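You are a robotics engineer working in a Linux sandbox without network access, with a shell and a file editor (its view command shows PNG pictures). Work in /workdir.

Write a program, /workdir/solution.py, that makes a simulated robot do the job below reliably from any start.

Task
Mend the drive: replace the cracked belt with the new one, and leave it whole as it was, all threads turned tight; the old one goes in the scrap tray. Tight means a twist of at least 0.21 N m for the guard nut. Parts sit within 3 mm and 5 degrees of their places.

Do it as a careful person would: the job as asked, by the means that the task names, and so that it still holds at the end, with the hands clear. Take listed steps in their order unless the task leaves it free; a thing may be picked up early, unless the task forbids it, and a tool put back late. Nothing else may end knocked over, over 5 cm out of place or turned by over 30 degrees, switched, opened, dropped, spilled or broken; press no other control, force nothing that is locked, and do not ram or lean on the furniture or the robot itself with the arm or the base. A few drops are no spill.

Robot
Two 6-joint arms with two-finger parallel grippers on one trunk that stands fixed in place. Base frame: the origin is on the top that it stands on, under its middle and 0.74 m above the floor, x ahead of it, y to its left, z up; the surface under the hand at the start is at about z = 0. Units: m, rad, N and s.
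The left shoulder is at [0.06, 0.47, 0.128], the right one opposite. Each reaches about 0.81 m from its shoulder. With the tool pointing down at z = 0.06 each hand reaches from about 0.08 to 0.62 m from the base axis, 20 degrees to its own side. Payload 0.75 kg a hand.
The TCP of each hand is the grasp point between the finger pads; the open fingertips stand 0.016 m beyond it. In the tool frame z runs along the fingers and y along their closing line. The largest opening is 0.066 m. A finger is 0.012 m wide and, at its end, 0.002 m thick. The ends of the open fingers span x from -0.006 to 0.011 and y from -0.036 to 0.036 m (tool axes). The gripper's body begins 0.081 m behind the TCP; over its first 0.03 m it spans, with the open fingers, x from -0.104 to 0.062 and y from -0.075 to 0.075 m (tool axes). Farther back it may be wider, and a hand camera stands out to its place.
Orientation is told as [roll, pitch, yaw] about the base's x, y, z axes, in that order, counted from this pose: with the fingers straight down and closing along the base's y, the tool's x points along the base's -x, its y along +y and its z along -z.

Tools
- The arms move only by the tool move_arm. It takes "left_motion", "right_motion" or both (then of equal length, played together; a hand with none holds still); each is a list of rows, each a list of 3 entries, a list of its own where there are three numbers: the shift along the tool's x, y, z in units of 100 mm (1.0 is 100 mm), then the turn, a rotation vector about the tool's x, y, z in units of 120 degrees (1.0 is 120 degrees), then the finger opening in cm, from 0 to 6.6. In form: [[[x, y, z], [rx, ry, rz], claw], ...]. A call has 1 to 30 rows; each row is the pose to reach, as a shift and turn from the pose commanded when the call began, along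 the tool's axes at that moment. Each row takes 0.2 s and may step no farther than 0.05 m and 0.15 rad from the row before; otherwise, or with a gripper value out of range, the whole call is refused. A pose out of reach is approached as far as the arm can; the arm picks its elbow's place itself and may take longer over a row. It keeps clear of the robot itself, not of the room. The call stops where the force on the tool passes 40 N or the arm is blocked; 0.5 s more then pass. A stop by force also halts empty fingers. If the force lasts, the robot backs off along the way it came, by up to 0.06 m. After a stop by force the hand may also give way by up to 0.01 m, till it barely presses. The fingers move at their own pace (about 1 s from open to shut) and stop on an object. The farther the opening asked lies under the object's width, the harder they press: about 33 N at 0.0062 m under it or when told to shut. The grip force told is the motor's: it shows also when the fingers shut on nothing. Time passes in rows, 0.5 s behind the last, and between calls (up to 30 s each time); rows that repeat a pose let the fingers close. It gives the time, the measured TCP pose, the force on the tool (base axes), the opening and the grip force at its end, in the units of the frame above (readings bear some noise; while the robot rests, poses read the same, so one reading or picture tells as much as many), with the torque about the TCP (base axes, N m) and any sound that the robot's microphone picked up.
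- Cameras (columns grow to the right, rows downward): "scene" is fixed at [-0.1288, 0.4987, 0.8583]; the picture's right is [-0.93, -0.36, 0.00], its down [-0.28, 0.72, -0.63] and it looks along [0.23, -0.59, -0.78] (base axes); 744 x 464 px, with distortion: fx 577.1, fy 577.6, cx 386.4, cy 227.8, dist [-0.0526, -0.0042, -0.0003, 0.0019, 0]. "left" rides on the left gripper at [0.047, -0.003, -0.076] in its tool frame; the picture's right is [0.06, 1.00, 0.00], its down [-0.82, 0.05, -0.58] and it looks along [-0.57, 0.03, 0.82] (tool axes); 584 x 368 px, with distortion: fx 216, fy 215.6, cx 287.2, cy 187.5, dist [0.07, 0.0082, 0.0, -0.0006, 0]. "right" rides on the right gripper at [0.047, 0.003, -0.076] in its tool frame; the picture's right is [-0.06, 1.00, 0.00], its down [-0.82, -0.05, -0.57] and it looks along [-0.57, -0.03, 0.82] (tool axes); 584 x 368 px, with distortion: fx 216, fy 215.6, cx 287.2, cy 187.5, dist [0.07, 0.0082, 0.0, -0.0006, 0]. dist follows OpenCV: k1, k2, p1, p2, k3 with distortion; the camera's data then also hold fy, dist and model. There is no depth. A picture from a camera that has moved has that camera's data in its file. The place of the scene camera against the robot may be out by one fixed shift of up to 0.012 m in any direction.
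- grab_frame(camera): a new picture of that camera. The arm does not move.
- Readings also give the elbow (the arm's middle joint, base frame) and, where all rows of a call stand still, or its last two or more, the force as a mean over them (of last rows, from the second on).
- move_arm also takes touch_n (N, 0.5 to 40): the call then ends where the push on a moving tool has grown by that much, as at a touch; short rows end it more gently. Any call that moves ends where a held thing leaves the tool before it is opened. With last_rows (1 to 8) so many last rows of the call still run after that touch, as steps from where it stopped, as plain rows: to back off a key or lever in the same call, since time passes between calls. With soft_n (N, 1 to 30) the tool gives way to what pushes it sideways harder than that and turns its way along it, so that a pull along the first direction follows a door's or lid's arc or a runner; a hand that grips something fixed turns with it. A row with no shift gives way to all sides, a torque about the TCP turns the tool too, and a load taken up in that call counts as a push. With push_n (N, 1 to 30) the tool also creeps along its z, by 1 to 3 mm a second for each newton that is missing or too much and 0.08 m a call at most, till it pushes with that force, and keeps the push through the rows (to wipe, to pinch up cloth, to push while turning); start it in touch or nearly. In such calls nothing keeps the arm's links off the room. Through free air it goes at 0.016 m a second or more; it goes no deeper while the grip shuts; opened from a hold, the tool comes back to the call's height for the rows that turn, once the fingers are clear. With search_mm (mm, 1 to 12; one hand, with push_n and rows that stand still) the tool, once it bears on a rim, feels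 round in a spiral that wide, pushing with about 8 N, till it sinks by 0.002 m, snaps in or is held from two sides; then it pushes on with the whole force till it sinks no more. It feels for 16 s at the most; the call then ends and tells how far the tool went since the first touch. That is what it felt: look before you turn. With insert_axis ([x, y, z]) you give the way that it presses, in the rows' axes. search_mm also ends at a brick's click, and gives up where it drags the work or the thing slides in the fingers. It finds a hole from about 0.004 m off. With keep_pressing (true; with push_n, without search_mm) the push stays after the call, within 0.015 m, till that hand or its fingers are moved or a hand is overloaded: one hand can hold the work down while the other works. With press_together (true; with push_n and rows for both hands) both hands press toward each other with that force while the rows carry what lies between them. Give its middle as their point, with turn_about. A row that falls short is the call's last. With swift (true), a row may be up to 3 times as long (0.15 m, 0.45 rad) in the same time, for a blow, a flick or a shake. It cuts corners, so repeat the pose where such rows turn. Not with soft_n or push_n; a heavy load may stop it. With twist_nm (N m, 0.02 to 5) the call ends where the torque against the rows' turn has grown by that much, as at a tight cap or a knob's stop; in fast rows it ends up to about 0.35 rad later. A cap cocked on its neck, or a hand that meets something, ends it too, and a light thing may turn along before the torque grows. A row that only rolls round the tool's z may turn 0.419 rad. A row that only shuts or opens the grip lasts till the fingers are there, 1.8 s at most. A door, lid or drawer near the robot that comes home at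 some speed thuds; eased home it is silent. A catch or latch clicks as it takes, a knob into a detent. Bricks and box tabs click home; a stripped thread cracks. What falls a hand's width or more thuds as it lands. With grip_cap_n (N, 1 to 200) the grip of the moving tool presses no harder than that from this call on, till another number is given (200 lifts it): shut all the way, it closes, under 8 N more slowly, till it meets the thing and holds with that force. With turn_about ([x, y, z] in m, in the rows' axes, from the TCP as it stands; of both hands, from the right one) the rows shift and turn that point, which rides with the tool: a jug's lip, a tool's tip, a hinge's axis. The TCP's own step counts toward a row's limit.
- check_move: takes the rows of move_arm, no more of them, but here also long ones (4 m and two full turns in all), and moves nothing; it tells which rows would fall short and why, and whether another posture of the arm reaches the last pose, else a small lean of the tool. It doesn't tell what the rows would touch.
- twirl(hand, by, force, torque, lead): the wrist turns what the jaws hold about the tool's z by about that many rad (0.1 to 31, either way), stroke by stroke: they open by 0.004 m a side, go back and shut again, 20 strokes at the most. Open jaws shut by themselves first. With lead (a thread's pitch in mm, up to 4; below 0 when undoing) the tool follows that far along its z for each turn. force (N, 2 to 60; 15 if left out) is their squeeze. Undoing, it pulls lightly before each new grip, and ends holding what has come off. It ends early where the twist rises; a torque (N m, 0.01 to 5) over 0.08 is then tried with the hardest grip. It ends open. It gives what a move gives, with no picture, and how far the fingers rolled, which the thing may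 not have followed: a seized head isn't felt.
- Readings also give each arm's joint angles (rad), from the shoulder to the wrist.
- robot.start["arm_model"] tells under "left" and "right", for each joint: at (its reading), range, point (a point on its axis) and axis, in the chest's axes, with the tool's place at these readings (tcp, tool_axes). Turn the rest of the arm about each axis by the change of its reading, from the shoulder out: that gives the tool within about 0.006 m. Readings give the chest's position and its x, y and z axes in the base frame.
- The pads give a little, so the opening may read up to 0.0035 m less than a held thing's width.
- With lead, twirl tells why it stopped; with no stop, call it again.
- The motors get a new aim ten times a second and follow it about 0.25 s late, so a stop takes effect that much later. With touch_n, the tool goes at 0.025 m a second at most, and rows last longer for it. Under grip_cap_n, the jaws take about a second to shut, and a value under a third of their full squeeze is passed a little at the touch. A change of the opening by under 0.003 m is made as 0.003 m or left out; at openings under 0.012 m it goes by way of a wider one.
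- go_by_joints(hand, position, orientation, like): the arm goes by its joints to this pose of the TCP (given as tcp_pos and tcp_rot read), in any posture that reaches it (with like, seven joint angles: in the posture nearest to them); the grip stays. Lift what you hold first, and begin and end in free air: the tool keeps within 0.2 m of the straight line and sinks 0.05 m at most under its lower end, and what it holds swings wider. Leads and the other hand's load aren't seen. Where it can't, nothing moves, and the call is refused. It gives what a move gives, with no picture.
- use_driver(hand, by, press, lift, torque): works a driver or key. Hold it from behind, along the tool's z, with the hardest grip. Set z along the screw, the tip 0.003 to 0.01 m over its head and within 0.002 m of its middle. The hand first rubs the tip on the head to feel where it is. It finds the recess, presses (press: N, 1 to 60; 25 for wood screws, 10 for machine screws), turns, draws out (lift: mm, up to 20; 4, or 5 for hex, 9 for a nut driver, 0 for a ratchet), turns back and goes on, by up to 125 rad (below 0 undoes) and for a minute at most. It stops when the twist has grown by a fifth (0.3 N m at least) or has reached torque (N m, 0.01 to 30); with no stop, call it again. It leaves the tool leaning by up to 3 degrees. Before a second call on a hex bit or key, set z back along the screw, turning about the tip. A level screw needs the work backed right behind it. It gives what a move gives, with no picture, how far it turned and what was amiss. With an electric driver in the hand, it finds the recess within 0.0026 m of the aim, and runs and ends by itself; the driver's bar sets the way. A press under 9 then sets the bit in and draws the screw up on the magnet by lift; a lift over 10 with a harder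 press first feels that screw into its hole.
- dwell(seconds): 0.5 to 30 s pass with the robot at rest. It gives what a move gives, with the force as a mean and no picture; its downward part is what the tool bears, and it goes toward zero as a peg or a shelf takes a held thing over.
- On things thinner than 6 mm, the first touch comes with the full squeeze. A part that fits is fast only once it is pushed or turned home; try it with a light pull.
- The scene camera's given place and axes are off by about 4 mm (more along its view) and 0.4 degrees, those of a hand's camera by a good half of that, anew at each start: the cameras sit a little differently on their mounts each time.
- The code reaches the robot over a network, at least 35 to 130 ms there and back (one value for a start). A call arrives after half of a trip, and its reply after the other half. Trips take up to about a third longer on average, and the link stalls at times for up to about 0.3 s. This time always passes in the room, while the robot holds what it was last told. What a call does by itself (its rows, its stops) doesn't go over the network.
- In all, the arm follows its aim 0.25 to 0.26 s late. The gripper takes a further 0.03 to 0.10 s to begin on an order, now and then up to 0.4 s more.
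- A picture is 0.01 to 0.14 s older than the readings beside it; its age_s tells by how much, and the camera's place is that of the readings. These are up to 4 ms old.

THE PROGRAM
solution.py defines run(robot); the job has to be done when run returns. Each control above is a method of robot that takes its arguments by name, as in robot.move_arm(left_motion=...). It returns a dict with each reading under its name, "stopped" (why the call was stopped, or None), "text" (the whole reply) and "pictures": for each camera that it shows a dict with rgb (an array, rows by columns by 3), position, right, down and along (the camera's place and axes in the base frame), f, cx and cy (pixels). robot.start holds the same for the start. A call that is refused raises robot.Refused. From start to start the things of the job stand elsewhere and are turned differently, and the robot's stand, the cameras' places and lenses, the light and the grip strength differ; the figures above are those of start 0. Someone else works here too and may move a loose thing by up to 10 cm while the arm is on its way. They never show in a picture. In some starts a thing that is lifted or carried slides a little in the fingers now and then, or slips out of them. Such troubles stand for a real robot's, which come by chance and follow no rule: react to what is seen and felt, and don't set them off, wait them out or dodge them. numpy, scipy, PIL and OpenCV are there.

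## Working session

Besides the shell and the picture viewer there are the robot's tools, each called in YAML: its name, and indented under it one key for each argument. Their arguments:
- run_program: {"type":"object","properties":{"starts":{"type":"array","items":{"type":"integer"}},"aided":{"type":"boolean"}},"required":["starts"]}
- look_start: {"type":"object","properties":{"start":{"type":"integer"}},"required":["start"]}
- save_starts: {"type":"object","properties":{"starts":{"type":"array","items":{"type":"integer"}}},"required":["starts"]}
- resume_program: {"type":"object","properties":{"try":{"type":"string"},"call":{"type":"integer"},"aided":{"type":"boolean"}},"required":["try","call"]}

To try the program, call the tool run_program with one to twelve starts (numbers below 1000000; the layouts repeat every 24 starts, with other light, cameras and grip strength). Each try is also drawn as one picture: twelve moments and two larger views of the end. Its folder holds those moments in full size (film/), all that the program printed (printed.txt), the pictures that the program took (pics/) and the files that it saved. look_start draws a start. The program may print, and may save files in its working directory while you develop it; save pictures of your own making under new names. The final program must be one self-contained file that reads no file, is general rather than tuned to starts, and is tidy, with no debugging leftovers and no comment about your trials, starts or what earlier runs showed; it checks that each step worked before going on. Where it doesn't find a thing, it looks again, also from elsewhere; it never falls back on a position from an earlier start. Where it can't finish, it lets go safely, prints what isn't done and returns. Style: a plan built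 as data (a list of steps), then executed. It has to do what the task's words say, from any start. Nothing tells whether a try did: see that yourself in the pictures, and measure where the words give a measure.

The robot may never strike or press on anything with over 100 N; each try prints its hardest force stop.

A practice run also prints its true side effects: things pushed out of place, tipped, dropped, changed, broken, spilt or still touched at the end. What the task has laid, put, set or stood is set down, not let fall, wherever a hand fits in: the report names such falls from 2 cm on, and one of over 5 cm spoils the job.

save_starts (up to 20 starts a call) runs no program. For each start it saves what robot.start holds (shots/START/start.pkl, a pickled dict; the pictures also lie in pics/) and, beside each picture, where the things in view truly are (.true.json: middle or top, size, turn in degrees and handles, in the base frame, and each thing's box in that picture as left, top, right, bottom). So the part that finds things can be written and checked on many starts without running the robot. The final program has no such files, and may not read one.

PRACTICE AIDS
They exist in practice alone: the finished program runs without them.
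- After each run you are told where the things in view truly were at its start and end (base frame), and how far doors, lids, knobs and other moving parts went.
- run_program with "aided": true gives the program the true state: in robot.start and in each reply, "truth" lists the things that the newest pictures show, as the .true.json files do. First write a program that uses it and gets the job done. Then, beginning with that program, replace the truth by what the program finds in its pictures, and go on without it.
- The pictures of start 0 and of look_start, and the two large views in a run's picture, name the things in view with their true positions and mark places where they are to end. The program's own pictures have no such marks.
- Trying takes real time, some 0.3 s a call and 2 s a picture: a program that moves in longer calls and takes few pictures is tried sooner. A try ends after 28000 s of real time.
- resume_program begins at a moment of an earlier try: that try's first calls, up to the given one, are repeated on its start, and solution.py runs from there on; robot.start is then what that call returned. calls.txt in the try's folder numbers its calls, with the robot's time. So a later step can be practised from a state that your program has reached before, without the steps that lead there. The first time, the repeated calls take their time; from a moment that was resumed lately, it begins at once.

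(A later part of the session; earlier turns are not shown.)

```bash
cd /workdir && ls -la . src dev runs && wc -l src/*.py dev/*.py && cat src/a_geometry.py src/b_picture.py
```

```text
.:
total 76
drwxr-xr-x  9 agent agent  4096 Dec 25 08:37 .
drwxr-xr-x 22 root  root   4096 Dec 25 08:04 ..
drwxr-xr-x  2 agent agent  4096 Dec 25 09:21 __pycache__
drwxr-xr-x  2 agent agent  4096 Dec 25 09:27 dev
drwxr-xr-x  2 agent agent  4096 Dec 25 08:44 pics
drwxr-xr-x 16 agent agent  4096 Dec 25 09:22 runs
drwxr-xr-x 26 agent agent  4096 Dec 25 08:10 shots
-rw-r--r--  1 agent agent 39089 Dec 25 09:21 solution.py
drwxr-xr-x  2 agent agent  4096 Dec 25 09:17 src
drwxr-xr-x  3 agent agent  4096 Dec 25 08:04 start0

dev:
total 736000
drwxr-xr-x 2 agent agent      4096 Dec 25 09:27 .
drwxr-xr-x 9 agent agent      4096 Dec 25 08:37 ..
-rw-r--r-- 1 agent agent       619 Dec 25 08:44 an1.py
-rw-r--r-- 1 agent agent       834 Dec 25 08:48 an2.py
-rw-r--r-- 1 agent agent       896 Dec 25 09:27 an3.py
-rw-r--r-- 1 agent agent      2216 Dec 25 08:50 devlib.py
-rw-r--r-- 1 agent agent      8906 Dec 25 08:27 edge0.py
-rw-r--r-- 1 agent agent      3499 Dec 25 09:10 explore.py
-rw-r--r-- 1 agent agent 753531000 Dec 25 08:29 fit005.pkl
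-rw-r--r-- 1 agent agent       981 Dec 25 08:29 kin0.py
-rw-r--r-- 1 agent agent      2135 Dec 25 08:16 lib0.py
-rw-r--r-- 1 agent agent       537 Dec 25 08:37 m1.py
-rw-r--r-- 1 agent agent      1093 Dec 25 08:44 m2.py
-rw-r--r-- 1 agent agent       681 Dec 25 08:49 m3.py
-rw-r--r-- 1 agent agent      1040 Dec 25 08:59 m4.py
-rw-r--r-- 1 agent agent      2278 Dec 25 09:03 m5.py
-rw-r--r-- 1 agent agent      1501 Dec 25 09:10 m6.py
-rw-r--r-- 1 agent agent      1099 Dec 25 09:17 m7.py
-rw-r--r-- 1 agent agent      1068 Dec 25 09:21 m8.py
-rwxr-xr-x 1 agent agent       218 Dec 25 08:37 mk.sh
-rwxr-xr-x 1 agent agent      1025 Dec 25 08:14 mont.py
-rw-r--r-- 1 agent agent      1080 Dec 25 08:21 t1.py
-rw-r--r-- 1 agent agent      1311 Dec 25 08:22 t2.py
-rw-r--r-- 1 agent agent      3749 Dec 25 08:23 t3.py
-rw-r--r-- 1 agent agent      4019 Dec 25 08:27 t4.py
-rw-r--r-- 1 agent agent       724 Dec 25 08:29 t5.py
-rw-r--r-- 1 agent agent      3100 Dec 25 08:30 t6.py
-rw-r--r-- 1 agent agent      1228 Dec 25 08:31 t7.py
-rw-r--r-- 1 agent agent      1139 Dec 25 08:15 top.py
-rw-r--r-- 1 agent agent      2670 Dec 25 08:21 vis0.py

runs:
total 64
drwxr-xr-x 16 agent agent 4096 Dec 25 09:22 .
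drwxr-xr-x  9 agent agent 4096 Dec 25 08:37 ..
drwxr-xr-x  3 agent agent 4096 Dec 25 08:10 002_start1
drwxr-xr-x  4 agent agent 4096 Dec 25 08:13 004_start0
drwxr-xr-x  4 agent agent 4096 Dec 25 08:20 005_start0
drwxr-xr-x  4 agent agent 4096 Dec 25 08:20 005_start2
drwxr-xr-x  4 agent agent 4096 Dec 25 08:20 005_start5
drwxr-xr-x  4 agent agent 4096 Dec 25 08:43 006_start0
drwxr-xr-x  4 agent agent 4096 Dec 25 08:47 007_start0
drwxr-xr-x  4 agent agent 4096 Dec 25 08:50 008_start0
drwxr-xr-x  4 agent agent 4096 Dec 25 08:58 009_start0
drwxr-xr-x  4 agent agent 4096 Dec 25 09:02 010_start0
drwxr-xr-x  4 agent agent 4096 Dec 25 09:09 011_start0
drwxr-xr-x  4 agent agent 4096 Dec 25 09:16 012_start0
drwxr-xr-x  4 agent agent 4096 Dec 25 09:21 013_start0
drwxr-xr-x  4 agent agent 4096 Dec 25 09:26 014_start0

src:
total 48
drwxr-xr-x 2 agent agent  4096 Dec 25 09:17 .
drwxr-xr-x 9 agent agent  4096 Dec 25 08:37 ..
-rw-r--r-- 1 agent agent  2164 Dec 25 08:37 a_geometry.py
-rw-r--r-- 1 agent agent 11904 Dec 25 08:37 b_picture.py
-rw-r--r-- 1 agent agent  5239 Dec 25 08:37 c_belief.py
-rw-r--r-- 1 agent agent 11204 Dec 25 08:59 d_arm.py
-rw-r--r-- 1 agent agent  1795 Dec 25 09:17 e_models.py
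   91 src/a_geometry.py
  216 src/b_picture.py
  116 src/c_belief.py
  205 src/d_arm.py
   40 src/e_models.py
   11 dev/an1.py
   16 dev/an2.py
   17 dev/an3.py
   45 dev/devlib.py
  146 dev/edge0.py
   55 dev/explore.py
   19 dev/kin0.py
   44 dev/lib0.py
   11 dev/m1.py
   19 dev/m2.py
   15 dev/m3.py
   16 dev/m4.py
   32 dev/m5.py
   20 dev/m6.py
   16 dev/m7.py
   15 dev/m8.py
   17 dev/mont.py
   17 dev/t1.py
   25 dev/t2.py
   63 dev/t3.py
   59 dev/t4.py
   11 dev/t5.py
   49 dev/t6.py
   20 dev/t7.py
   19 dev/top.py
   51 dev/vis0.py
 1496 total
"""Replace the cracked belt of the drive and put the drive together again.

The arms read their own pose badly, so the program keeps one Kalman estimate of the arms' reading
errors and of the places of all parts, and corrects it by fitting the parts' outlines to the pictures.
Units are m, rad and N; poses are 4 x 4 matrices.
"""
import cv2
import numpy as np
from scipy import ndimage
from scipy.linalg import block_diag
from scipy.spatial import ConvexHull
from scipy.spatial.transform import Rotation

MM = 0.001
DEG = np.pi / 180


class Trouble(Exception):
    """A step did not work."""


# ---------------------------------------------------------------- geometry

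DOWN = np.diag([-1.0, 1.0, -1.0])


def pose(position=(0, 0, 0), rotation=np.eye(3)):
    T = np.eye(4)
    T[:3, :3], T[:3, 3] = rotation, position
    return T


def rot(vector):
    return cv2.Rodrigues(np.asarray(vector, float))[0]


def flat(x=0.0, y=0.0, z=0.0, yaw=0.0):
    """The pose of a level thing."""
    return pose((x, y, z), rot([0, 0, yaw]))


def grip_at(x=0.0, y=0.0, z=0.0, yaw=0.0):
    """The pose of a tool that points straight down; its camera looks towards yaw."""
    return pose((x, y, z), rot([0, 0, yaw]) @ DOWN)


def inv(T):
    return pose(-T[:3, :3].T @ T[:3, 3], T[:3, :3].T)


def apply(T, points):
    return np.asarray(points) @ T[:3, :3].T + T[:3, 3]


def nudge(six):
    """The pose made of a shift and a rotation vector."""
    return pose(six[:3], rot(six[3:]))


def offset(A, B=np.eye(4)):
    """The shift and rotation vector that lead from pose B to pose A, in the outer axes."""
    return np.r_[A[:3, 3] - B[:3, 3], Rotation.from_matrix(A[:3, :3] @ B[:3, :3].T).as_rotvec()]


def raised(T, height):
    return flat(z=height) @ T


def heading(T):
    return np.arctan2(T[1, 0], T[0, 0])


def tilt(T):
    return np.arccos(min(1.0, abs(T[2, 2])))


def wrap(angle, period=2 * np.pi):
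    return (angle + period / 2) % period - period / 2


def length(v):
    return np.linalg.norm(v, axis=-1)


def unit(v):
    return v / np.maximum(length(v), 1e-12)[..., None]


def ramp(x, low, high):
    return np.clip((x - low) / (high - low), 0, 1)


# ---------------------------------------------------------------- pictures

YELLOW, DARK, LIGHT, RED, GREEN = range(5)


def paints(colour):
    """How much white-balanced colours look like each paint, from 0 to 1."""
    r, g, b = colour[..., 0], colour[..., 1], colour[..., 2]
    top = np.maximum(np.maximum(r, g), b) + 0.02
    spread = top - 0.02 - np.minimum(np.minimum(r, g), b)
    yellow = ramp((np.minimum(r, g) - b) / top, 0.2, 0.42) * ramp(top, 0.33, 0.5)
    red = ramp((r - np.maximum(g, b)) / top, 0.25, 0.45) * ramp(top, 0.1, 0.2)
    green = ramp((g - np.maximum(r, b)) / top, 0.15, 0.33) * ramp(top, 0.1, 0.2)
    blue = ramp((b - r) / top, 0.2, 0.4) * ramp(top, 0.15, 0.3)
    black = ramp(top, 0.58, 0.42) * ramp(spread, 0.4, 0.25) * (1 - red)
    light = ramp((r + g + b) / 3, 0.3, 0.5) * ramp(spread / top, 0.45, 0.25)
    return np.stack([yellow, np.maximum(blue, black), light, red, green], -1)


class Picture:
    """A white-balanced picture with its lens, its camera's pose and the pixels that the fingers hide."""

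    def __init__(self, data):
        self.rgb = np.asarray(data["rgb"])
        self.height, self.width = self.rgb.shape[:2]
        u, _, v = np.linalg.svd(np.transpose([data["right"], data["down"], data["along"]]))
        self.camera = pose(data["position"], u @ v)
        self.lens = np.array([[data["f"], 0, data["cx"]], [0, data.get("fy", data["f"]), data["cy"]], [0, 0, 1]])
        self.distortion = np.array(data.get("dist", [0] * 5), float)
        image = cv2.GaussianBlur(self.rgb.astype(np.float32), (0, 0), 0.6)
        pixels = image.reshape(-1, 3)[::7]
        floor = pixels.min(1)
        self.image = image / np.median(pixels[floor >= np.percentile(floor, 88)], 0)
        self.hidden = np.zeros((self.height, self.width), np.float32)

    def project(self, points, camera=None):
        local = apply(inv(self.camera if camera is None else camera), points)
        depth = np.maximum(local[..., 2], 1e-4)
        x, y = local[..., 0] / depth, local[..., 1] / depth
        r = np.minimum(x * x + y * y, 3.0)
        k1, k2, p1, p2, k3 = self.distortion
        gain = 1 + r * (k1 + r * (k2 + r * k3))
        bent = np.stack([x * gain + 2 * p1 * x * y + p2 * (r + 2 * x * x),
                         y * gain + p1 * (r + 2 * y * y) + 2 * p2 * x * y], -1)
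        return bent * self.lens.diagonal()[:2] + self.lens[:2, 2]

    def rays(self, pixels):
        pixels = np.asarray(pixels, float).reshape(-1, 1, 2)
        xy = cv2.undistortPointsIter(pixels, self.lens, self.distortion, None, None, (3, 20, 1e-7))[:, 0]
        return unit(np.c_[xy, np.ones(len(xy))] @ self.camera[:3, :3].T)

    def on_plane(self, pixels, z):
        rays = self.rays(pixels)
        return self.camera[:3, 3] + rays * (z - self.camera[2, 3]) / rays[:, 2:]

    def sample(self, pixels, image=None, outside=0):
        pixels = pixels.astype(np.float32)
        return cv2.remap(self.image if image is None else image, pixels[..., 0], pixels[..., 1],
                         cv2.INTER_CUBIC if image is None else cv2.INTER_LINEAR, borderValue=outside)

    def shows(self, pixels):
        return self.sample(pixels.reshape(-1, 1, 2), self.hidden, 1).reshape(pixels.shape[:-1]) < 0.01

    def slopes(self, points, normals):
        """Pixels along the normals for each small shift and turn of the points, in the camera's axes."""
        local, origin = apply(inv(self.camera), points), np.eye(4)
        moved = self.project(local + 1e-5 * np.eye(3)[:, None], origin) - self.project(local, origin)
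        by_shift = (moved * normals).sum(-1).T / 1e-5
        return np.c_[by_shift, np.cross(local, by_shift)]

    def find_edges(self, pixels, normals, paint, reach):
        """How far along each normal the paint really ends (sought within reach), and how clearly."""
        reach = np.broadcast_to(reach, len(pixels))[:, None]
        span = np.arange(-np.ceil(reach.max()) - 3, np.ceil(reach.max()) + 3.1, 0.5)
        lines = pixels[:, None] + span[:, None] * normals[:, None]
        colour, row = self.sample(lines), np.arange(len(pixels))
        painted = paints(colour)[row, :, paint]
        inside, outside = painted[:, 2:-10], painted[:, 10:-2]
        shown = self.sample(lines, self.hidden, 1) < 0.5
        contrast = length(colour[:, 7:-5] - colour[:, 5:-7])
        away = np.abs(span[6:-6]) / reach
        score = np.minimum(contrast, 0.3) * inside * (1 - outside) * (1 - 0.4 * away ** 2)
        score += 0.05 * contrast * (inside > 0.5) * (outside < 0.5)
        score *= shown[:, 2:-10] * shown[:, 10:-2] * (away <= 1)
        best = score.argmax(1) + 6
        change = unit(colour[row, best + 4] - colour[row, best - 4])
        steep = np.maximum(((colour[:, 2:] - colour[:, :-2]) * change[:, None]).sum(-1), 0)
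        for _ in range(2):
            near = np.clip(best[:, None] + np.arange(-3, 4), 1, len(span) - 2)
            peak = np.take_along_axis(steep, near - 1, 1)
            best = near[row, peak.argmax(1)]
        peak = np.maximum(peak - 0.5 * peak.max(1, keepdims=True), 0)
        return (peak * span[near]).sum(1) / (peak.sum(1) + 1e-9), ramp(score.max(1), 0.02, 0.08)

    def best_shift(self, pixels, normals, paint, reach):
        """The shift in pixels that lays a whole outline best on the picture."""
        pad = reach + 12
        painted = np.where(self.hidden[..., None] > 0, np.nan, paints(self.image))
        painted = np.pad(painted, ((pad, pad), (pad, pad), (0, 0)), constant_values=np.nan)
        du, dv = np.meshgrid(*[np.arange(-reach, reach + 1, 2)] * 2)
        few = slice(None, None, 1 + len(pixels) // 250)

        def paint_at(distance):
            u, v = ((pixels + distance * normals)[few].round().astype(int) + pad).T
            return painted[v[:, None, None] + dv, u[:, None, None] + du, paint[few, None, None]]

        score = sum(np.nan_to_num(paint_at(-d) - paint_at(d), nan=0.2).mean(0) for d in (3, 7)) / 2
        best = (score - 0.1 * (du ** 2 + dv ** 2) / reach ** 2).argmax()
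        return np.array([du.flat[best], dv.flat[best]])


# ---------------------------------------------------------------- shapes

def box(x, y, z, paint, bevel=0.0, traced=True):
    """A solid between pairs of limits given in mm. Only the outlines of traced solids are measured."""
    signs = np.array([[a, b, c] for a in (-1, 1) for b in (-1, 1) for c in (-1, 1)])
    middle, half = np.mean([x, y, z], 1), np.abs(np.diff([x, y, z])[:, 0]) / 2
    cuts = bevel * (1 - np.eye(3)) if bevel else np.zeros((1, 3))
    return np.vstack([middle + signs * (half - cut) for cut in cuts]) * MM, paint, traced


def disc(x, radius, z, paint, sides=32, traced=True, y=0.0):
    """An upright cylinder given in mm, or a cone where two radii are given."""
    angle = np.arange(sides) * 2 * np.pi / sides
    radii = np.broadcast_to(radius, 2) * (1 + np.pi ** 2 / (3 * sides ** 2))
    rings = [np.c_[x + r * np.cos(angle), y + r * np.sin(angle), np.full(sides, h)] for r, h in zip(radii, z)]
    return np.vstack(rings) * MM, paint, traced


class Shape:
    """A union of painted convex solids, with sample points along their edges."""

    def __init__(self, solids):
        planes, samples, self.first_plane = [], [], []
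        for corners, paint, traced in solids:
            hull, first = ConvexHull(corners), len(planes)
            twin = (np.abs(hull.equations[:, None] - hull.equations).max(-1) < 1e-6).argmax(1)
            distinct, face = np.unique(twin, return_inverse=True)
            self.first_plane.append(first)
            planes.extend(hull.equations[distinct])
            for i, corner in zip(*np.nonzero(traced & (face[:, None] < face[hull.neighbors]))):
                a, b = corners[np.delete(hull.simplices[i], corner)]
                count = max(1, round(length(b - a) / (2 * MM)))
                faces = first + face[[i, hull.neighbors[i, corner]]]
                samples += [np.r_[a + (b - a) * (k + 0.5) / count, (b - a) / count, faces, paint] for k in range(count)]
        planes, samples = np.array(planes), np.reshape(samples, (-1, 9))
        self.normals, self.distances = planes[:, :3], -planes[:, 3]
        self.points, self.steps = samples[:, :3], samples[:, 3:6]
        self.faces, self.edge_paint = samples[:, 6:8].astype(int), samples[:, 8].astype(int)
        self.solid_paint = np.array([solid[1] for solid in solids])
        corners = np.vstack([solid[0] for solid in solids])
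        self.middle = (corners.min(0) + corners.max(0)) / 2
        self.radius = length(corners - self.middle).max()

    def cast(self, origin, rays):
        """How far each ray goes till it meets the shape, and the paint that it meets."""
        distance, paint = np.full(len(rays), np.inf), np.zeros(len(rays), int)
        near = length(np.cross(rays, self.middle - origin)) < self.radius
        if near.any():
            slope = (rays[near] @ self.normals.T).astype(np.float32)
            slope[np.abs(slope) < 1e-9] = 1e-9
            t = (self.distances - self.normals @ origin).astype(np.float32) / slope
            enter = np.maximum.reduceat(np.where(slope < 0, t, -9), self.first_plane, axis=1)
            leave = np.minimum.reduceat(np.where(slope > 0, t, 9), self.first_plane, axis=1)
            enter = np.where((enter < leave) & (enter > 0), enter, np.inf)
            distance[near], paint[near] = enter.min(1), self.solid_paint[enter.argmin(1)]
        return distance, paint

    def silhouette(self, T, picture):
        """The edge samples on the solids' rims: points, pixels, outward normals, paints, lengths in pixels."""
        eye = picture.camera[:3, 3]
        facing = self.normals @ apply(inv(T), eye) > self.distances
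        points = apply(T, self.points)
        rim = facing[self.faces[:, 0]] != facing[self.faces[:, 1]]
        rim &= (points - eye) @ picture.camera[:3, 2] > 0.02
        points, outward = points[rim], self.normals[self.faces[rim]].sum(1)
        pixels = picture.project(points)
        along = (picture.project(points + 0.05 * self.steps[rim] @ T[:3, :3].T) - pixels) / 0.05
        normals = unit(along[:, ::-1] * [1, -1])
        normals[(normals * (picture.project(points + 1e-4 * outward @ T[:3, :3].T) - pixels)).sum(1) < 0] *= -1
        return points, pixels, normals, self.edge_paint[rim], length(along)


def cast(placed, origin, rays):
    """Distance and paint of what the rays meet first among (shape, pose) pairs, else of the table."""
    distance, paint = np.full(len(rays), np.inf), np.full(len(rays), LIGHT)
    for shape, T in placed:
        d, p = shape.cast(apply(inv(T), origin), rays @ T[:3, :3])
        paint, distance = np.where(d < distance, p, paint), np.minimum(d, distance)
    return distance, paint


class Outline:
    """The samples of the wanted shapes' rims that a picture should show against another paint."""

    def __init__(self, picture, placed, wanted):
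        rims = [placed[k][0].silhouette(placed[k][1], picture) for k in wanted]
        self.points, self.pixels, self.normals, self.paint, self.size = (np.concatenate(c) for c in zip(*rims))
        self.owner = np.repeat(wanted, [len(rim[0]) for rim in rims])
        eye = picture.camera[:3, 3]
        if len(self):
            self.keep(picture.shows(self.pixels - 3 * self.normals) & picture.shows(self.pixels + 3 * self.normals))
        if len(self):
            self.keep(cast(placed, eye, unit(self.points - eye))[0] > length(self.points - eye) - 0.6 * MM)
        if len(self):
            beside = np.vstack([self.pixels + k * self.normals for k in (-2, 0.5, 2.5)])
            same = cast(placed, eye, picture.rays(beside))[1].reshape(3, -1) == self.paint
            self.keep(same[0] & ~same[1] & ~same[2])

    def __len__(self):
        return len(self.owner)

    def keep(self, chosen):
        vars(self).update({name: column[chosen] for name, column in vars(self).items()})
```

```bash
cd /workdir && cat src/c_belief.py src/d_arm.py src/e_models.py
```

```text
# ---------------------------------------------------------------- what is known

def spread(side, up, lean, turn):
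    """Standard deviations of a level thing's pose, from mm and degrees."""
    return np.array([side * MM, side * MM, up * MM, lean * DEG, lean * DEG, turn * DEG])


class Belief:
    """One joint Gaussian over small corrections to all poses."""

    def __init__(self):
        self.mean, self.cov = np.zeros(0), np.zeros((0, 0))

    def add(self, sigma):
        self.mean = np.r_[self.mean, np.zeros(len(sigma))]
        self.cov = block_diag(self.cov, np.diag(np.square(sigma)))
        return np.arange(len(self.mean) - len(sigma), len(self.mean))

    def forget(self, slots, sigma, keep=0.0):
        self.mean[slots] *= keep
        self.cov[slots] *= keep
        self.cov[:, slots] *= keep
        self.cov[slots, slots] += (1 - keep ** 2) * np.square(sigma)

    def loosen(self, slots, sigma):
        self.cov[slots, slots] += np.square(sigma)

    def solve(self, slopes, misses, weights):
        """Mean and covariance given weighted linear measurements of the change from the present mean."""
        weighted = slopes.T * weights
        cov = np.linalg.solve(np.eye(len(self.mean)) + self.cov @ weighted @ slopes, self.cov)
        cov = (cov + cov.T) / 2
        return self.mean + cov @ weighted @ misses, cov


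class Body:
    """A rigid thing that rests on the table (no parent), sits on another body or is held by an arm."""

    def __init__(self, belief, name, shape):
        self.belief, self.name, self.shape = belief, name, shape
        self.slots = belief.add(np.zeros(6))
        self.parent = self.seat = None

    def pose(self, mean=None):
        mean = self.belief.mean if mean is None else mean
        T = self.seat @ nudge(mean[self.slots])
        return T if self.parent is None else self.parent.pose(mean) @ T

    def chain(self):
        return list(self.slots) + ([] if self.parent is None else self.parent.chain())

    def put(self, parent, seat, sigma):
        self.parent, self.seat = parent, seat
        self.belief.forget(self.slots, sigma)

    def hand_to(self, parent, sigma):
        """Give the body another parent where it stands."""
        self.put(parent, self.pose() if parent is None else inv(parent.pose()) @ self.pose(), sigma)


def twists(camera, body, mean):
    """How each correction shifts and turns a body in the camera's axes."""
    result = np.zeros((6, len(mean)))
    seen_from = camera.eye(mean)
    back = inv(inv(seen_from) @ body.pose(mean))
    own = camera.chain()
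    for slot in set(own) ^ set(body.chain()):
        other = mean.copy()
        other[slot] += 1e-5
        T = inv(camera.eye(other) if slot in own else seen_from) @ body.pose(other) @ back
        result[:, slot] = np.r_[T[:3, 3], (T - T.T)[[2, 0, 1], [1, 2, 0]] / 2] / 1e-5
    return result


def fit(belief, camera, picture, bodies, wanted, rough=()):
    """Correct the belief till the wanted bodies' outlines lie on the picture's edges.

    The rough bodies are first sought in a wide window. Returns the new mean and covariance, and for each wanted
    body the length of outline in pixels that should show and the share of it that was found in place.
    """
    mean, cov = belief.mean, belief.cov
    picture.camera = camera.eye(mean)
    motion = {bodies.index(body): twists(camera, body, mean) for body in wanted}

    def trace(chosen):
        picture.camera = camera.eye(mean)
        edges = Outline(picture, [(b.shape, b.pose(mean)) for b in bodies], [bodies.index(b) for b in chosen])
        local, slopes = picture.slopes(edges.points, edges.normals), np.zeros((len(edges), len(mean)))
        for k, twist in motion.items():
            slopes[edges.owner == k] = local[edges.owner == k] @ twist
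        return edges, slopes

    if rough:
        edges, slopes = trace(rough)
        if len(edges) > 10:
            shift = picture.best_shift(edges.pixels, edges.normals, edges.paint, 48)
            mean, _ = belief.solve(slopes, edges.normals @ shift, np.full(len(edges), 10 / len(edges)))
    for widest in (16, 12, 8, 5, 3, 2.5):
        edges, slopes = trace(wanted)
        if not len(edges):
            return belief.mean, belief.cov, {body: (0.0, 0.0) for body in wanted}
        reach = np.clip(3 * np.sqrt(((slopes @ belief.cov) * slopes).sum(1)) + 1.5, 2.5, widest)
        found, clear = picture.find_edges(edges.pixels, edges.normals, edges.paint, reach)
        size = np.minimum(edges.size, 5)
        weight = clear * size / 3 / np.maximum(1, np.bincount(edges.owner, size)[edges.owner] / 200) / 0.5 ** 2
        misses, left = found + slopes @ (mean - belief.mean), found
        for tolerance in (0.7, 0.35, 0.25):
            mean, cov = belief.solve(slopes, misses, weight / (1 + (left / (tolerance * np.maximum(reach, 4))) ** 2))
            left = misses - slopes @ (mean - belief.mean)
    picture.camera = camera.eye(mean)
    picture.fitted = edges, left, clear
    in_place = size * (clear > 0.3) * (np.abs(left) < 1.5)
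    owners = {body: edges.owner == bodies.index(body) for body in wanted}
    return mean, cov, {body: (size[m].sum(), in_place[m].sum() / (size[m].sum() + 1e-9)) for body, m in owners.items()}


# ---------------------------------------------------------------- arms

TIP = 16.1 * MM
OPEN = 66 * MM
CAMERA_MOUNT = {"left": nudge([0.04719, -0.0026, -0.07558, -0.49021, -0.46185, 1.45885]),
                "right": nudge([0.04699, 0.00281, -0.07522, -0.46841, -0.49783, 1.57458])}
FINGER_EDGES = np.array([[[8.45, 0, 16.1], [-1.3, 0, 16.1]], [[17.8, 22.07, -30.3], [8.45, 2.07, 16.1]],
                         [[-1.3, 0, 16.1], [-22.0, 5.75, -40.3]]]) * MM
FINGER_SOLIDS = [np.array([[8.4, 0, 16.1], [-1.3, 0, 16.1], [8.4, 2.1, 16.1], [-1.3, 2.1, 16.1],
                           [21.8, 31, -50], [21.8, 6, -50], [-30, 8, -62], [-30, 31, -62]]) * MM,
                 np.array([[x, y, z] for x, z in ((30.6, -52), (-30, -62), (29, -66)) for y in (6, 60)]) * MM]
WOBBLE = np.array([0.4 * MM] * 3 + [0.2 * DEG] * 3)


class Chain:
    """The kinematics of one arm."""
    JOINTS = [0, 1, 3, 4, 5, 6]

    def __init__(self, model, chest):
        self.zero, self.range = np.array(model["at"])[self.JOINTS], np.array(model["range"])[self.JOINTS]
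        self.points = np.array(model["point"])[self.JOINTS] + chest
        self.axes = unit(np.array(model["axis"])[self.JOINTS])
        u, _, v = np.linalg.svd(np.transpose(model["tool_axes"]))
        self.tool = pose(np.array(model["tcp"]) + chest, u @ v)

    def forward(self, joints):
        """The tool's pose, and each joint's point and axis."""
        T, points, axes = np.eye(4), [], []
        for axis, point, angle in zip(self.axes, self.points, joints - self.zero):
            points.append(apply(T, point))
            axes.append(T[:3, :3] @ axis)
            R = rot(axis * angle)
            T = T @ pose(point - R @ point, R)
        return T @ self.tool, np.array(points), np.array(axes)

    def jacobian(self, joints):
        T, points, axes = self.forward(joints)
        return T, np.c_[np.cross(axes, T[:3, 3] - points), axes].T

    def inverse(self, goal, joints):
        """The joint angles for a pose, near the given ones; None where it is out of reach."""
        for _ in range(40):
            T, J = self.jacobian(joints)
            miss = offset(goal, T)
            if np.abs(miss).max() < 1e-5:
                return joints
            step = np.linalg.solve(J.T @ J + 1e-6 * np.eye(6), J.T @ miss)
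            joints = joints + step * min(1, 0.4 / np.abs(step).max())
        return None


class Arm:
    """One arm. All its poses are true ones: the readings corrected by the belief."""

    def __init__(self, robot, belief, side):
        self.robot, self.belief, self.side = robot, belief, side
        self.kinematics = Chain(robot.start["arm_model"][side], np.array(robot.start["chest position"]))
        self.joint_slots, self.shift_slots = belief.add([0.04] * 6), belief.add([6 * MM] * 3)
        self.wobble_slots = belief.add(WOBBLE)
        self.mount = CAMERA_MOUNT[side]
        self.slack = np.zeros(6)
        self.read(robot.start)
        self.claw, self.last_seen = self.gap, self.pose()

    def read(self, reply):
        reading = {key[len(self.side) + 1:]: value for key, value in reply.items() if key.startswith(self.side + "_")}
        T = pose(reading["tcp_pos"], Rotation.from_euler("xyz", reading["tcp_rot"]).as_matrix() @ DOWN)
        rough = np.array(reading["joint angles"])[Chain.JOINTS]
        exact = self.kinematics.inverse(T, rough)
        self.joints = rough if exact is None else exact
        self.gap, self.force = reading["finger_gap"], np.array(reading["wrist_force"])
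        self.torque = np.array(reading["torque"])
        self.stopped, self.text = reply["stopped"], reply["text"]

    def pose(self, mean=None, joints=None):
        mean = self.belief.mean if mean is None else mean
        T = self.kinematics.forward((self.joints if joints is None else joints) + mean[self.joint_slots])[0]
        return pose(mean[self.shift_slots]) @ T @ nudge(mean[self.wobble_slots])

    def eye(self, mean=None):
        return self.pose(mean) @ self.mount

    def chain(self):
        return [*self.joint_slots, *self.shift_slots, *self.wobble_slots]

    def joints_for(self, goal, near=None):
        """The joint readings at which the tool truly stands at goal, or None."""
        mean = self.belief.mean
        goal = pose(-mean[self.shift_slots]) @ goal @ inv(nudge(mean[self.wobble_slots]))
        joints = self.kinematics.inverse(goal, (self.joints if near is None else near) + mean[self.joint_slots])
        return None if joints is None else joints - mean[self.joint_slots]

    def friction(self, joints):
        """How far each joint's aim has to lead before the joint follows."""
        reach = length((self.kinematics.forward(joints)[0][:3, 3] - self.kinematics.points[0])[:2])
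        return np.array([3, 4 + 26 * reach, 9, 2, 5, 3]) * 1e-3

    def follow(self, waypoints, rest=1, lead=True, **options):
        """Move through joint readings, one a row, leading each joint by its friction."""
        aim = self.kinematics.forward(self.joints + self.slack * self.friction(self.joints))[0]
        slack, before, rows = self.slack, self.joints, []
        for joints, ahead in zip(waypoints, waypoints[2:] + waypoints[-1:] * 2):
            if lead:
                slack = np.clip(slack + 2 * (ahead - before) / self.friction(joints), -1, 1)
            step = offset(inv(aim) @ self.kinematics.forward(joints + slack * self.friction(joints))[0])
            rows.append([(step[:3] * 10).tolist(), (step[3:] / (120 * DEG)).tolist(), min(self.claw, OPEN) * 100])
            before = joints
        self.read(self.robot.move_arm(**{self.side + "_motion": rows + rows[-1:] * rest}, **options))
        self.slack = slack

    def line(self, goal, pace):
        """Joint readings along the straight way to goal, with the wrist kept within its range."""
        start, end = self.pose(), self.joints_for(goal)
        if end is None:
            raise Trouble(f"the {self.side} arm does not reach there")
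        roll = (wrap(end[5]) - self.joints[5]) * np.sign(self.kinematics.axes[5, 2])
        roll += (end[0] - self.joints[0]) * np.sign(self.kinematics.axes[0, 2])
        rest = offset(goal, pose(start[:3, 3], rot([0, 0, roll]) @ start[:3, :3]))
        count = int(max(length(rest[:3]) / pace, (abs(roll) + length(rest[3:])) / 0.1)) + 1
        shares = np.arange(1, count + 1) / count
        if count > 2:
            shares = np.cumsum([0.5] + [1] * (count - 1) + [0.5]) / count
        waypoints = [self.joints]
        for share in shares:
            T = pose(start[:3, 3] + share * rest[:3], rot(share * rest[3:]) @ rot([0, 0, share * roll]) @ start[:3, :3])
            waypoints.append(self.joints_for(T, waypoints[-1]))
            if waypoints[-1] is None:
                raise Trouble(f"the way of the {self.side} arm is out of its reach")
        return waypoints[1:]

    def glide(self, goal, claw=None, pace=35 * MM, **options):
        """Go straight to goal; False if the move was stopped."""
        self.claw = self.claw if claw is None else claw
        waypoints = self.line(goal, pace)
        for part in np.array_split(waypoints, 1 + len(waypoints) // 28):
            self.follow(list(part), **options)
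            if self.stopped:
                return False
        return True

    def trim(self, goal, side=0.6 * MM, up=2 * MM, lean=0.9 * DEG):
        """Work off what friction has left of the way to goal."""
        for _ in range(10):
            miss = offset(goal, self.pose())
            if length(miss[:2]) < side and abs(miss[2]) < up and length(miss[3:]) < lean:
                return True
            before, friction = self.joints, self.friction(self.joints)
            step = np.linalg.solve(self.kinematics.jacobian(before)[1], miss * [1, 1, 0.7, 0.5, 0.5, 0.5])
            self.follow([before + step], lead=False)
            self.slack = np.clip(self.slack + (step - self.joints + before) / friction, -1, 1)
        return False

    def set_claw(self, claw, **options):
        self.claw = claw
        self.follow([self.joints], rest=0, **options)

    def roll_room(self):
        """How far the wrist can roll about the tool's z, backward (below 0) and forward."""
        return np.sort((np.array([-2.9, 2.9]) - self.joints[5]) * -np.sign(self.kinematics.axes[5, 2]))

    def roll(self, stages, rate=0.415, **options):
        """Pass through stages of (angle about the tool's z, shift along it, claw), all counted from the start."""
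        rows, before = [], np.zeros(2)
        for *stage, self.claw in stages:
            count = max(1, int(np.ceil(abs(stage[0] - before[0]) / rate)))
            rows += [[[0, 0, shift * 10], [0, 0, angle / (120 * DEG)], self.claw * 100]
                     for angle, shift in np.linspace(before, stage, count + 1)[1:].tolist()]
            before = stage
        self.read(self.robot.move_arm(**{self.side + "_motion": rows}, **options))

    def picture(self):
        picture = Picture(self.robot.grab_frame(camera=self.side)["pictures"][self.side])
        moved = offset(self.pose(), self.last_seen)
        self.belief.forget(self.wobble_slots, WOBBLE, 0.9 * np.exp(-length(moved[:3]) / 0.08 - length(moved[3:])))
        self.last_seen, picture.camera, picture.gap = self.pose(), self.eye(), self.gap
        for sign in (-1, 1):
            for solid in FINGER_SOLIDS:
                corners = (solid + [0, self.gap / 2, 0]) * [1, sign, 1]
                pixels = picture.project(np.linspace(corners[:, None], corners[None], 8).reshape(-1, 3), self.mount)
                cv2.fillConvexPoly(picture.hidden, cv2.convexHull(pixels.round().astype(np.int32)), 1)
        picture.hidden = cv2.dilate(picture.hidden, np.ones((5, 5)))
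        return picture

    def find_mount(self, pictures):
        """Fit the camera's place on the hand to the fingers' edges; returns the share of them that fits."""
        belief, mean = Belief(), np.zeros(6)
        belief.add([2 * MM] * 3 + [0.25 * DEG] * 3)
        for reach in (20, 12, 6, 3, 2, 2):
            self.mount, measured = CAMERA_MOUNT[self.side] @ nudge(mean), []
            for picture in pictures:
                picture.camera, hidden, picture.hidden = self.mount, picture.hidden, 0 * picture.hidden
                for sign in (-1, 1):
                    for (a, b), count in zip((FINGER_EDGES + [0, picture.gap / 2, 0]) * [1, sign, 1], (8, 20, 20)):
                        points = np.linspace(a, b, count)[2:-2]
                        pixels = picture.project(points)
                        normals = unit(picture.project(points + 1e-3 * (b - a)) - pixels)[:, ::-1] * [-sign, sign]
                        found, clear = picture.find_edges(pixels, normals, np.full(len(points), DARK), reach)
                        measured.append(np.c_[-picture.slopes(points, normals), found, clear])
                picture.hidden = hidden
            slopes, found, clear = (np.vstack(measured)[:, columns] for columns in (slice(6), 6, 7))
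            mean, _ = belief.solve(slopes, found + slopes @ mean, clear / (1 + (3 * found / reach) ** 2) / 0.3 ** 2)
        self.mount = CAMERA_MOUNT[self.side] @ nudge(mean)
        return np.mean((clear > 0.5) & (np.abs(found) < 0.6))


# ---------------------------------------------------------------- the parts

STUD_X = 112
PULLEYS = {"large": (-52, 32), "small": (60, 22)}
BELT_LEAN = np.arcsin(10 / 112)


def drive_shape():
    solids = [box((-160, 160), (-50, 50), (0, 4), DARK), box((-135, 135), (-46, 46), (4, 46), DARK),
              box((-137, 137), (-52, 52), (46, 50), LIGHT)]
    for x in (-STUD_X, STUD_X):
        solids += [disc(x, 7, (50, 105), LIGHT, 6, False), disc(x, 4, (105, 122), LIGHT, 8, False)]
    for x, radius in PULLEYS.values():
        solids += [disc(x, radius, (52, 56), LIGHT, 16, False), disc(x, radius - 6, (56, 73), LIGHT, 16, False)]
    return Shape(solids)


def flange_shape(radius):
    return Shape([disc(0, radius, (0, 3), RED), disc(0, 11.8, (3, 18), RED, 16)])


def belt_shape(paint):
    """The belt as a ring of short pieces round the pulleys' places."""
    (x0, r0), (x1, r1) = PULLEYS.values()
    side = np.pi / 2 - BELT_LEAN
    corners = [(x0, r0 - 2, a) for a in np.linspace(side, 2 * np.pi - side, 13)]
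    corners += [(x1, r1 - 2, a) for a in np.linspace(-side, side, 9)]
    posts = [np.array([[x + r * np.cos(a), r * np.sin(a), z] for r in (outer - 3, outer) for z in (0, 15)]) * MM
             for x, outer, a in corners]
    return Shape([(np.vstack([a, b]), paint, True) for a, b in zip(posts, posts[1:] + posts[:1])])


DRIVE = drive_shape()
GUARD = Shape([box((-128, 128), (-39, 39), (15, 18), YELLOW), box((-128, 128), (-41, -38), (0, 18), YELLOW, 1.2),
               box((-128, 128), (38, 41), (0, 18), YELLOW, 1.2), box((-25, 25), (-7, 7), (18, 40), DARK, 3)])
NUT = Shape([disc(0, 14.5, (6, 18), DARK), disc(0, 9, (0, 6), DARK, 16)])
LARGE_FLANGE, SMALL_FLANGE = flange_shape(32), flange_shape(22)
OLD_BELT, NEW_BELT = belt_shape(DARK), belt_shape(GREEN)
```

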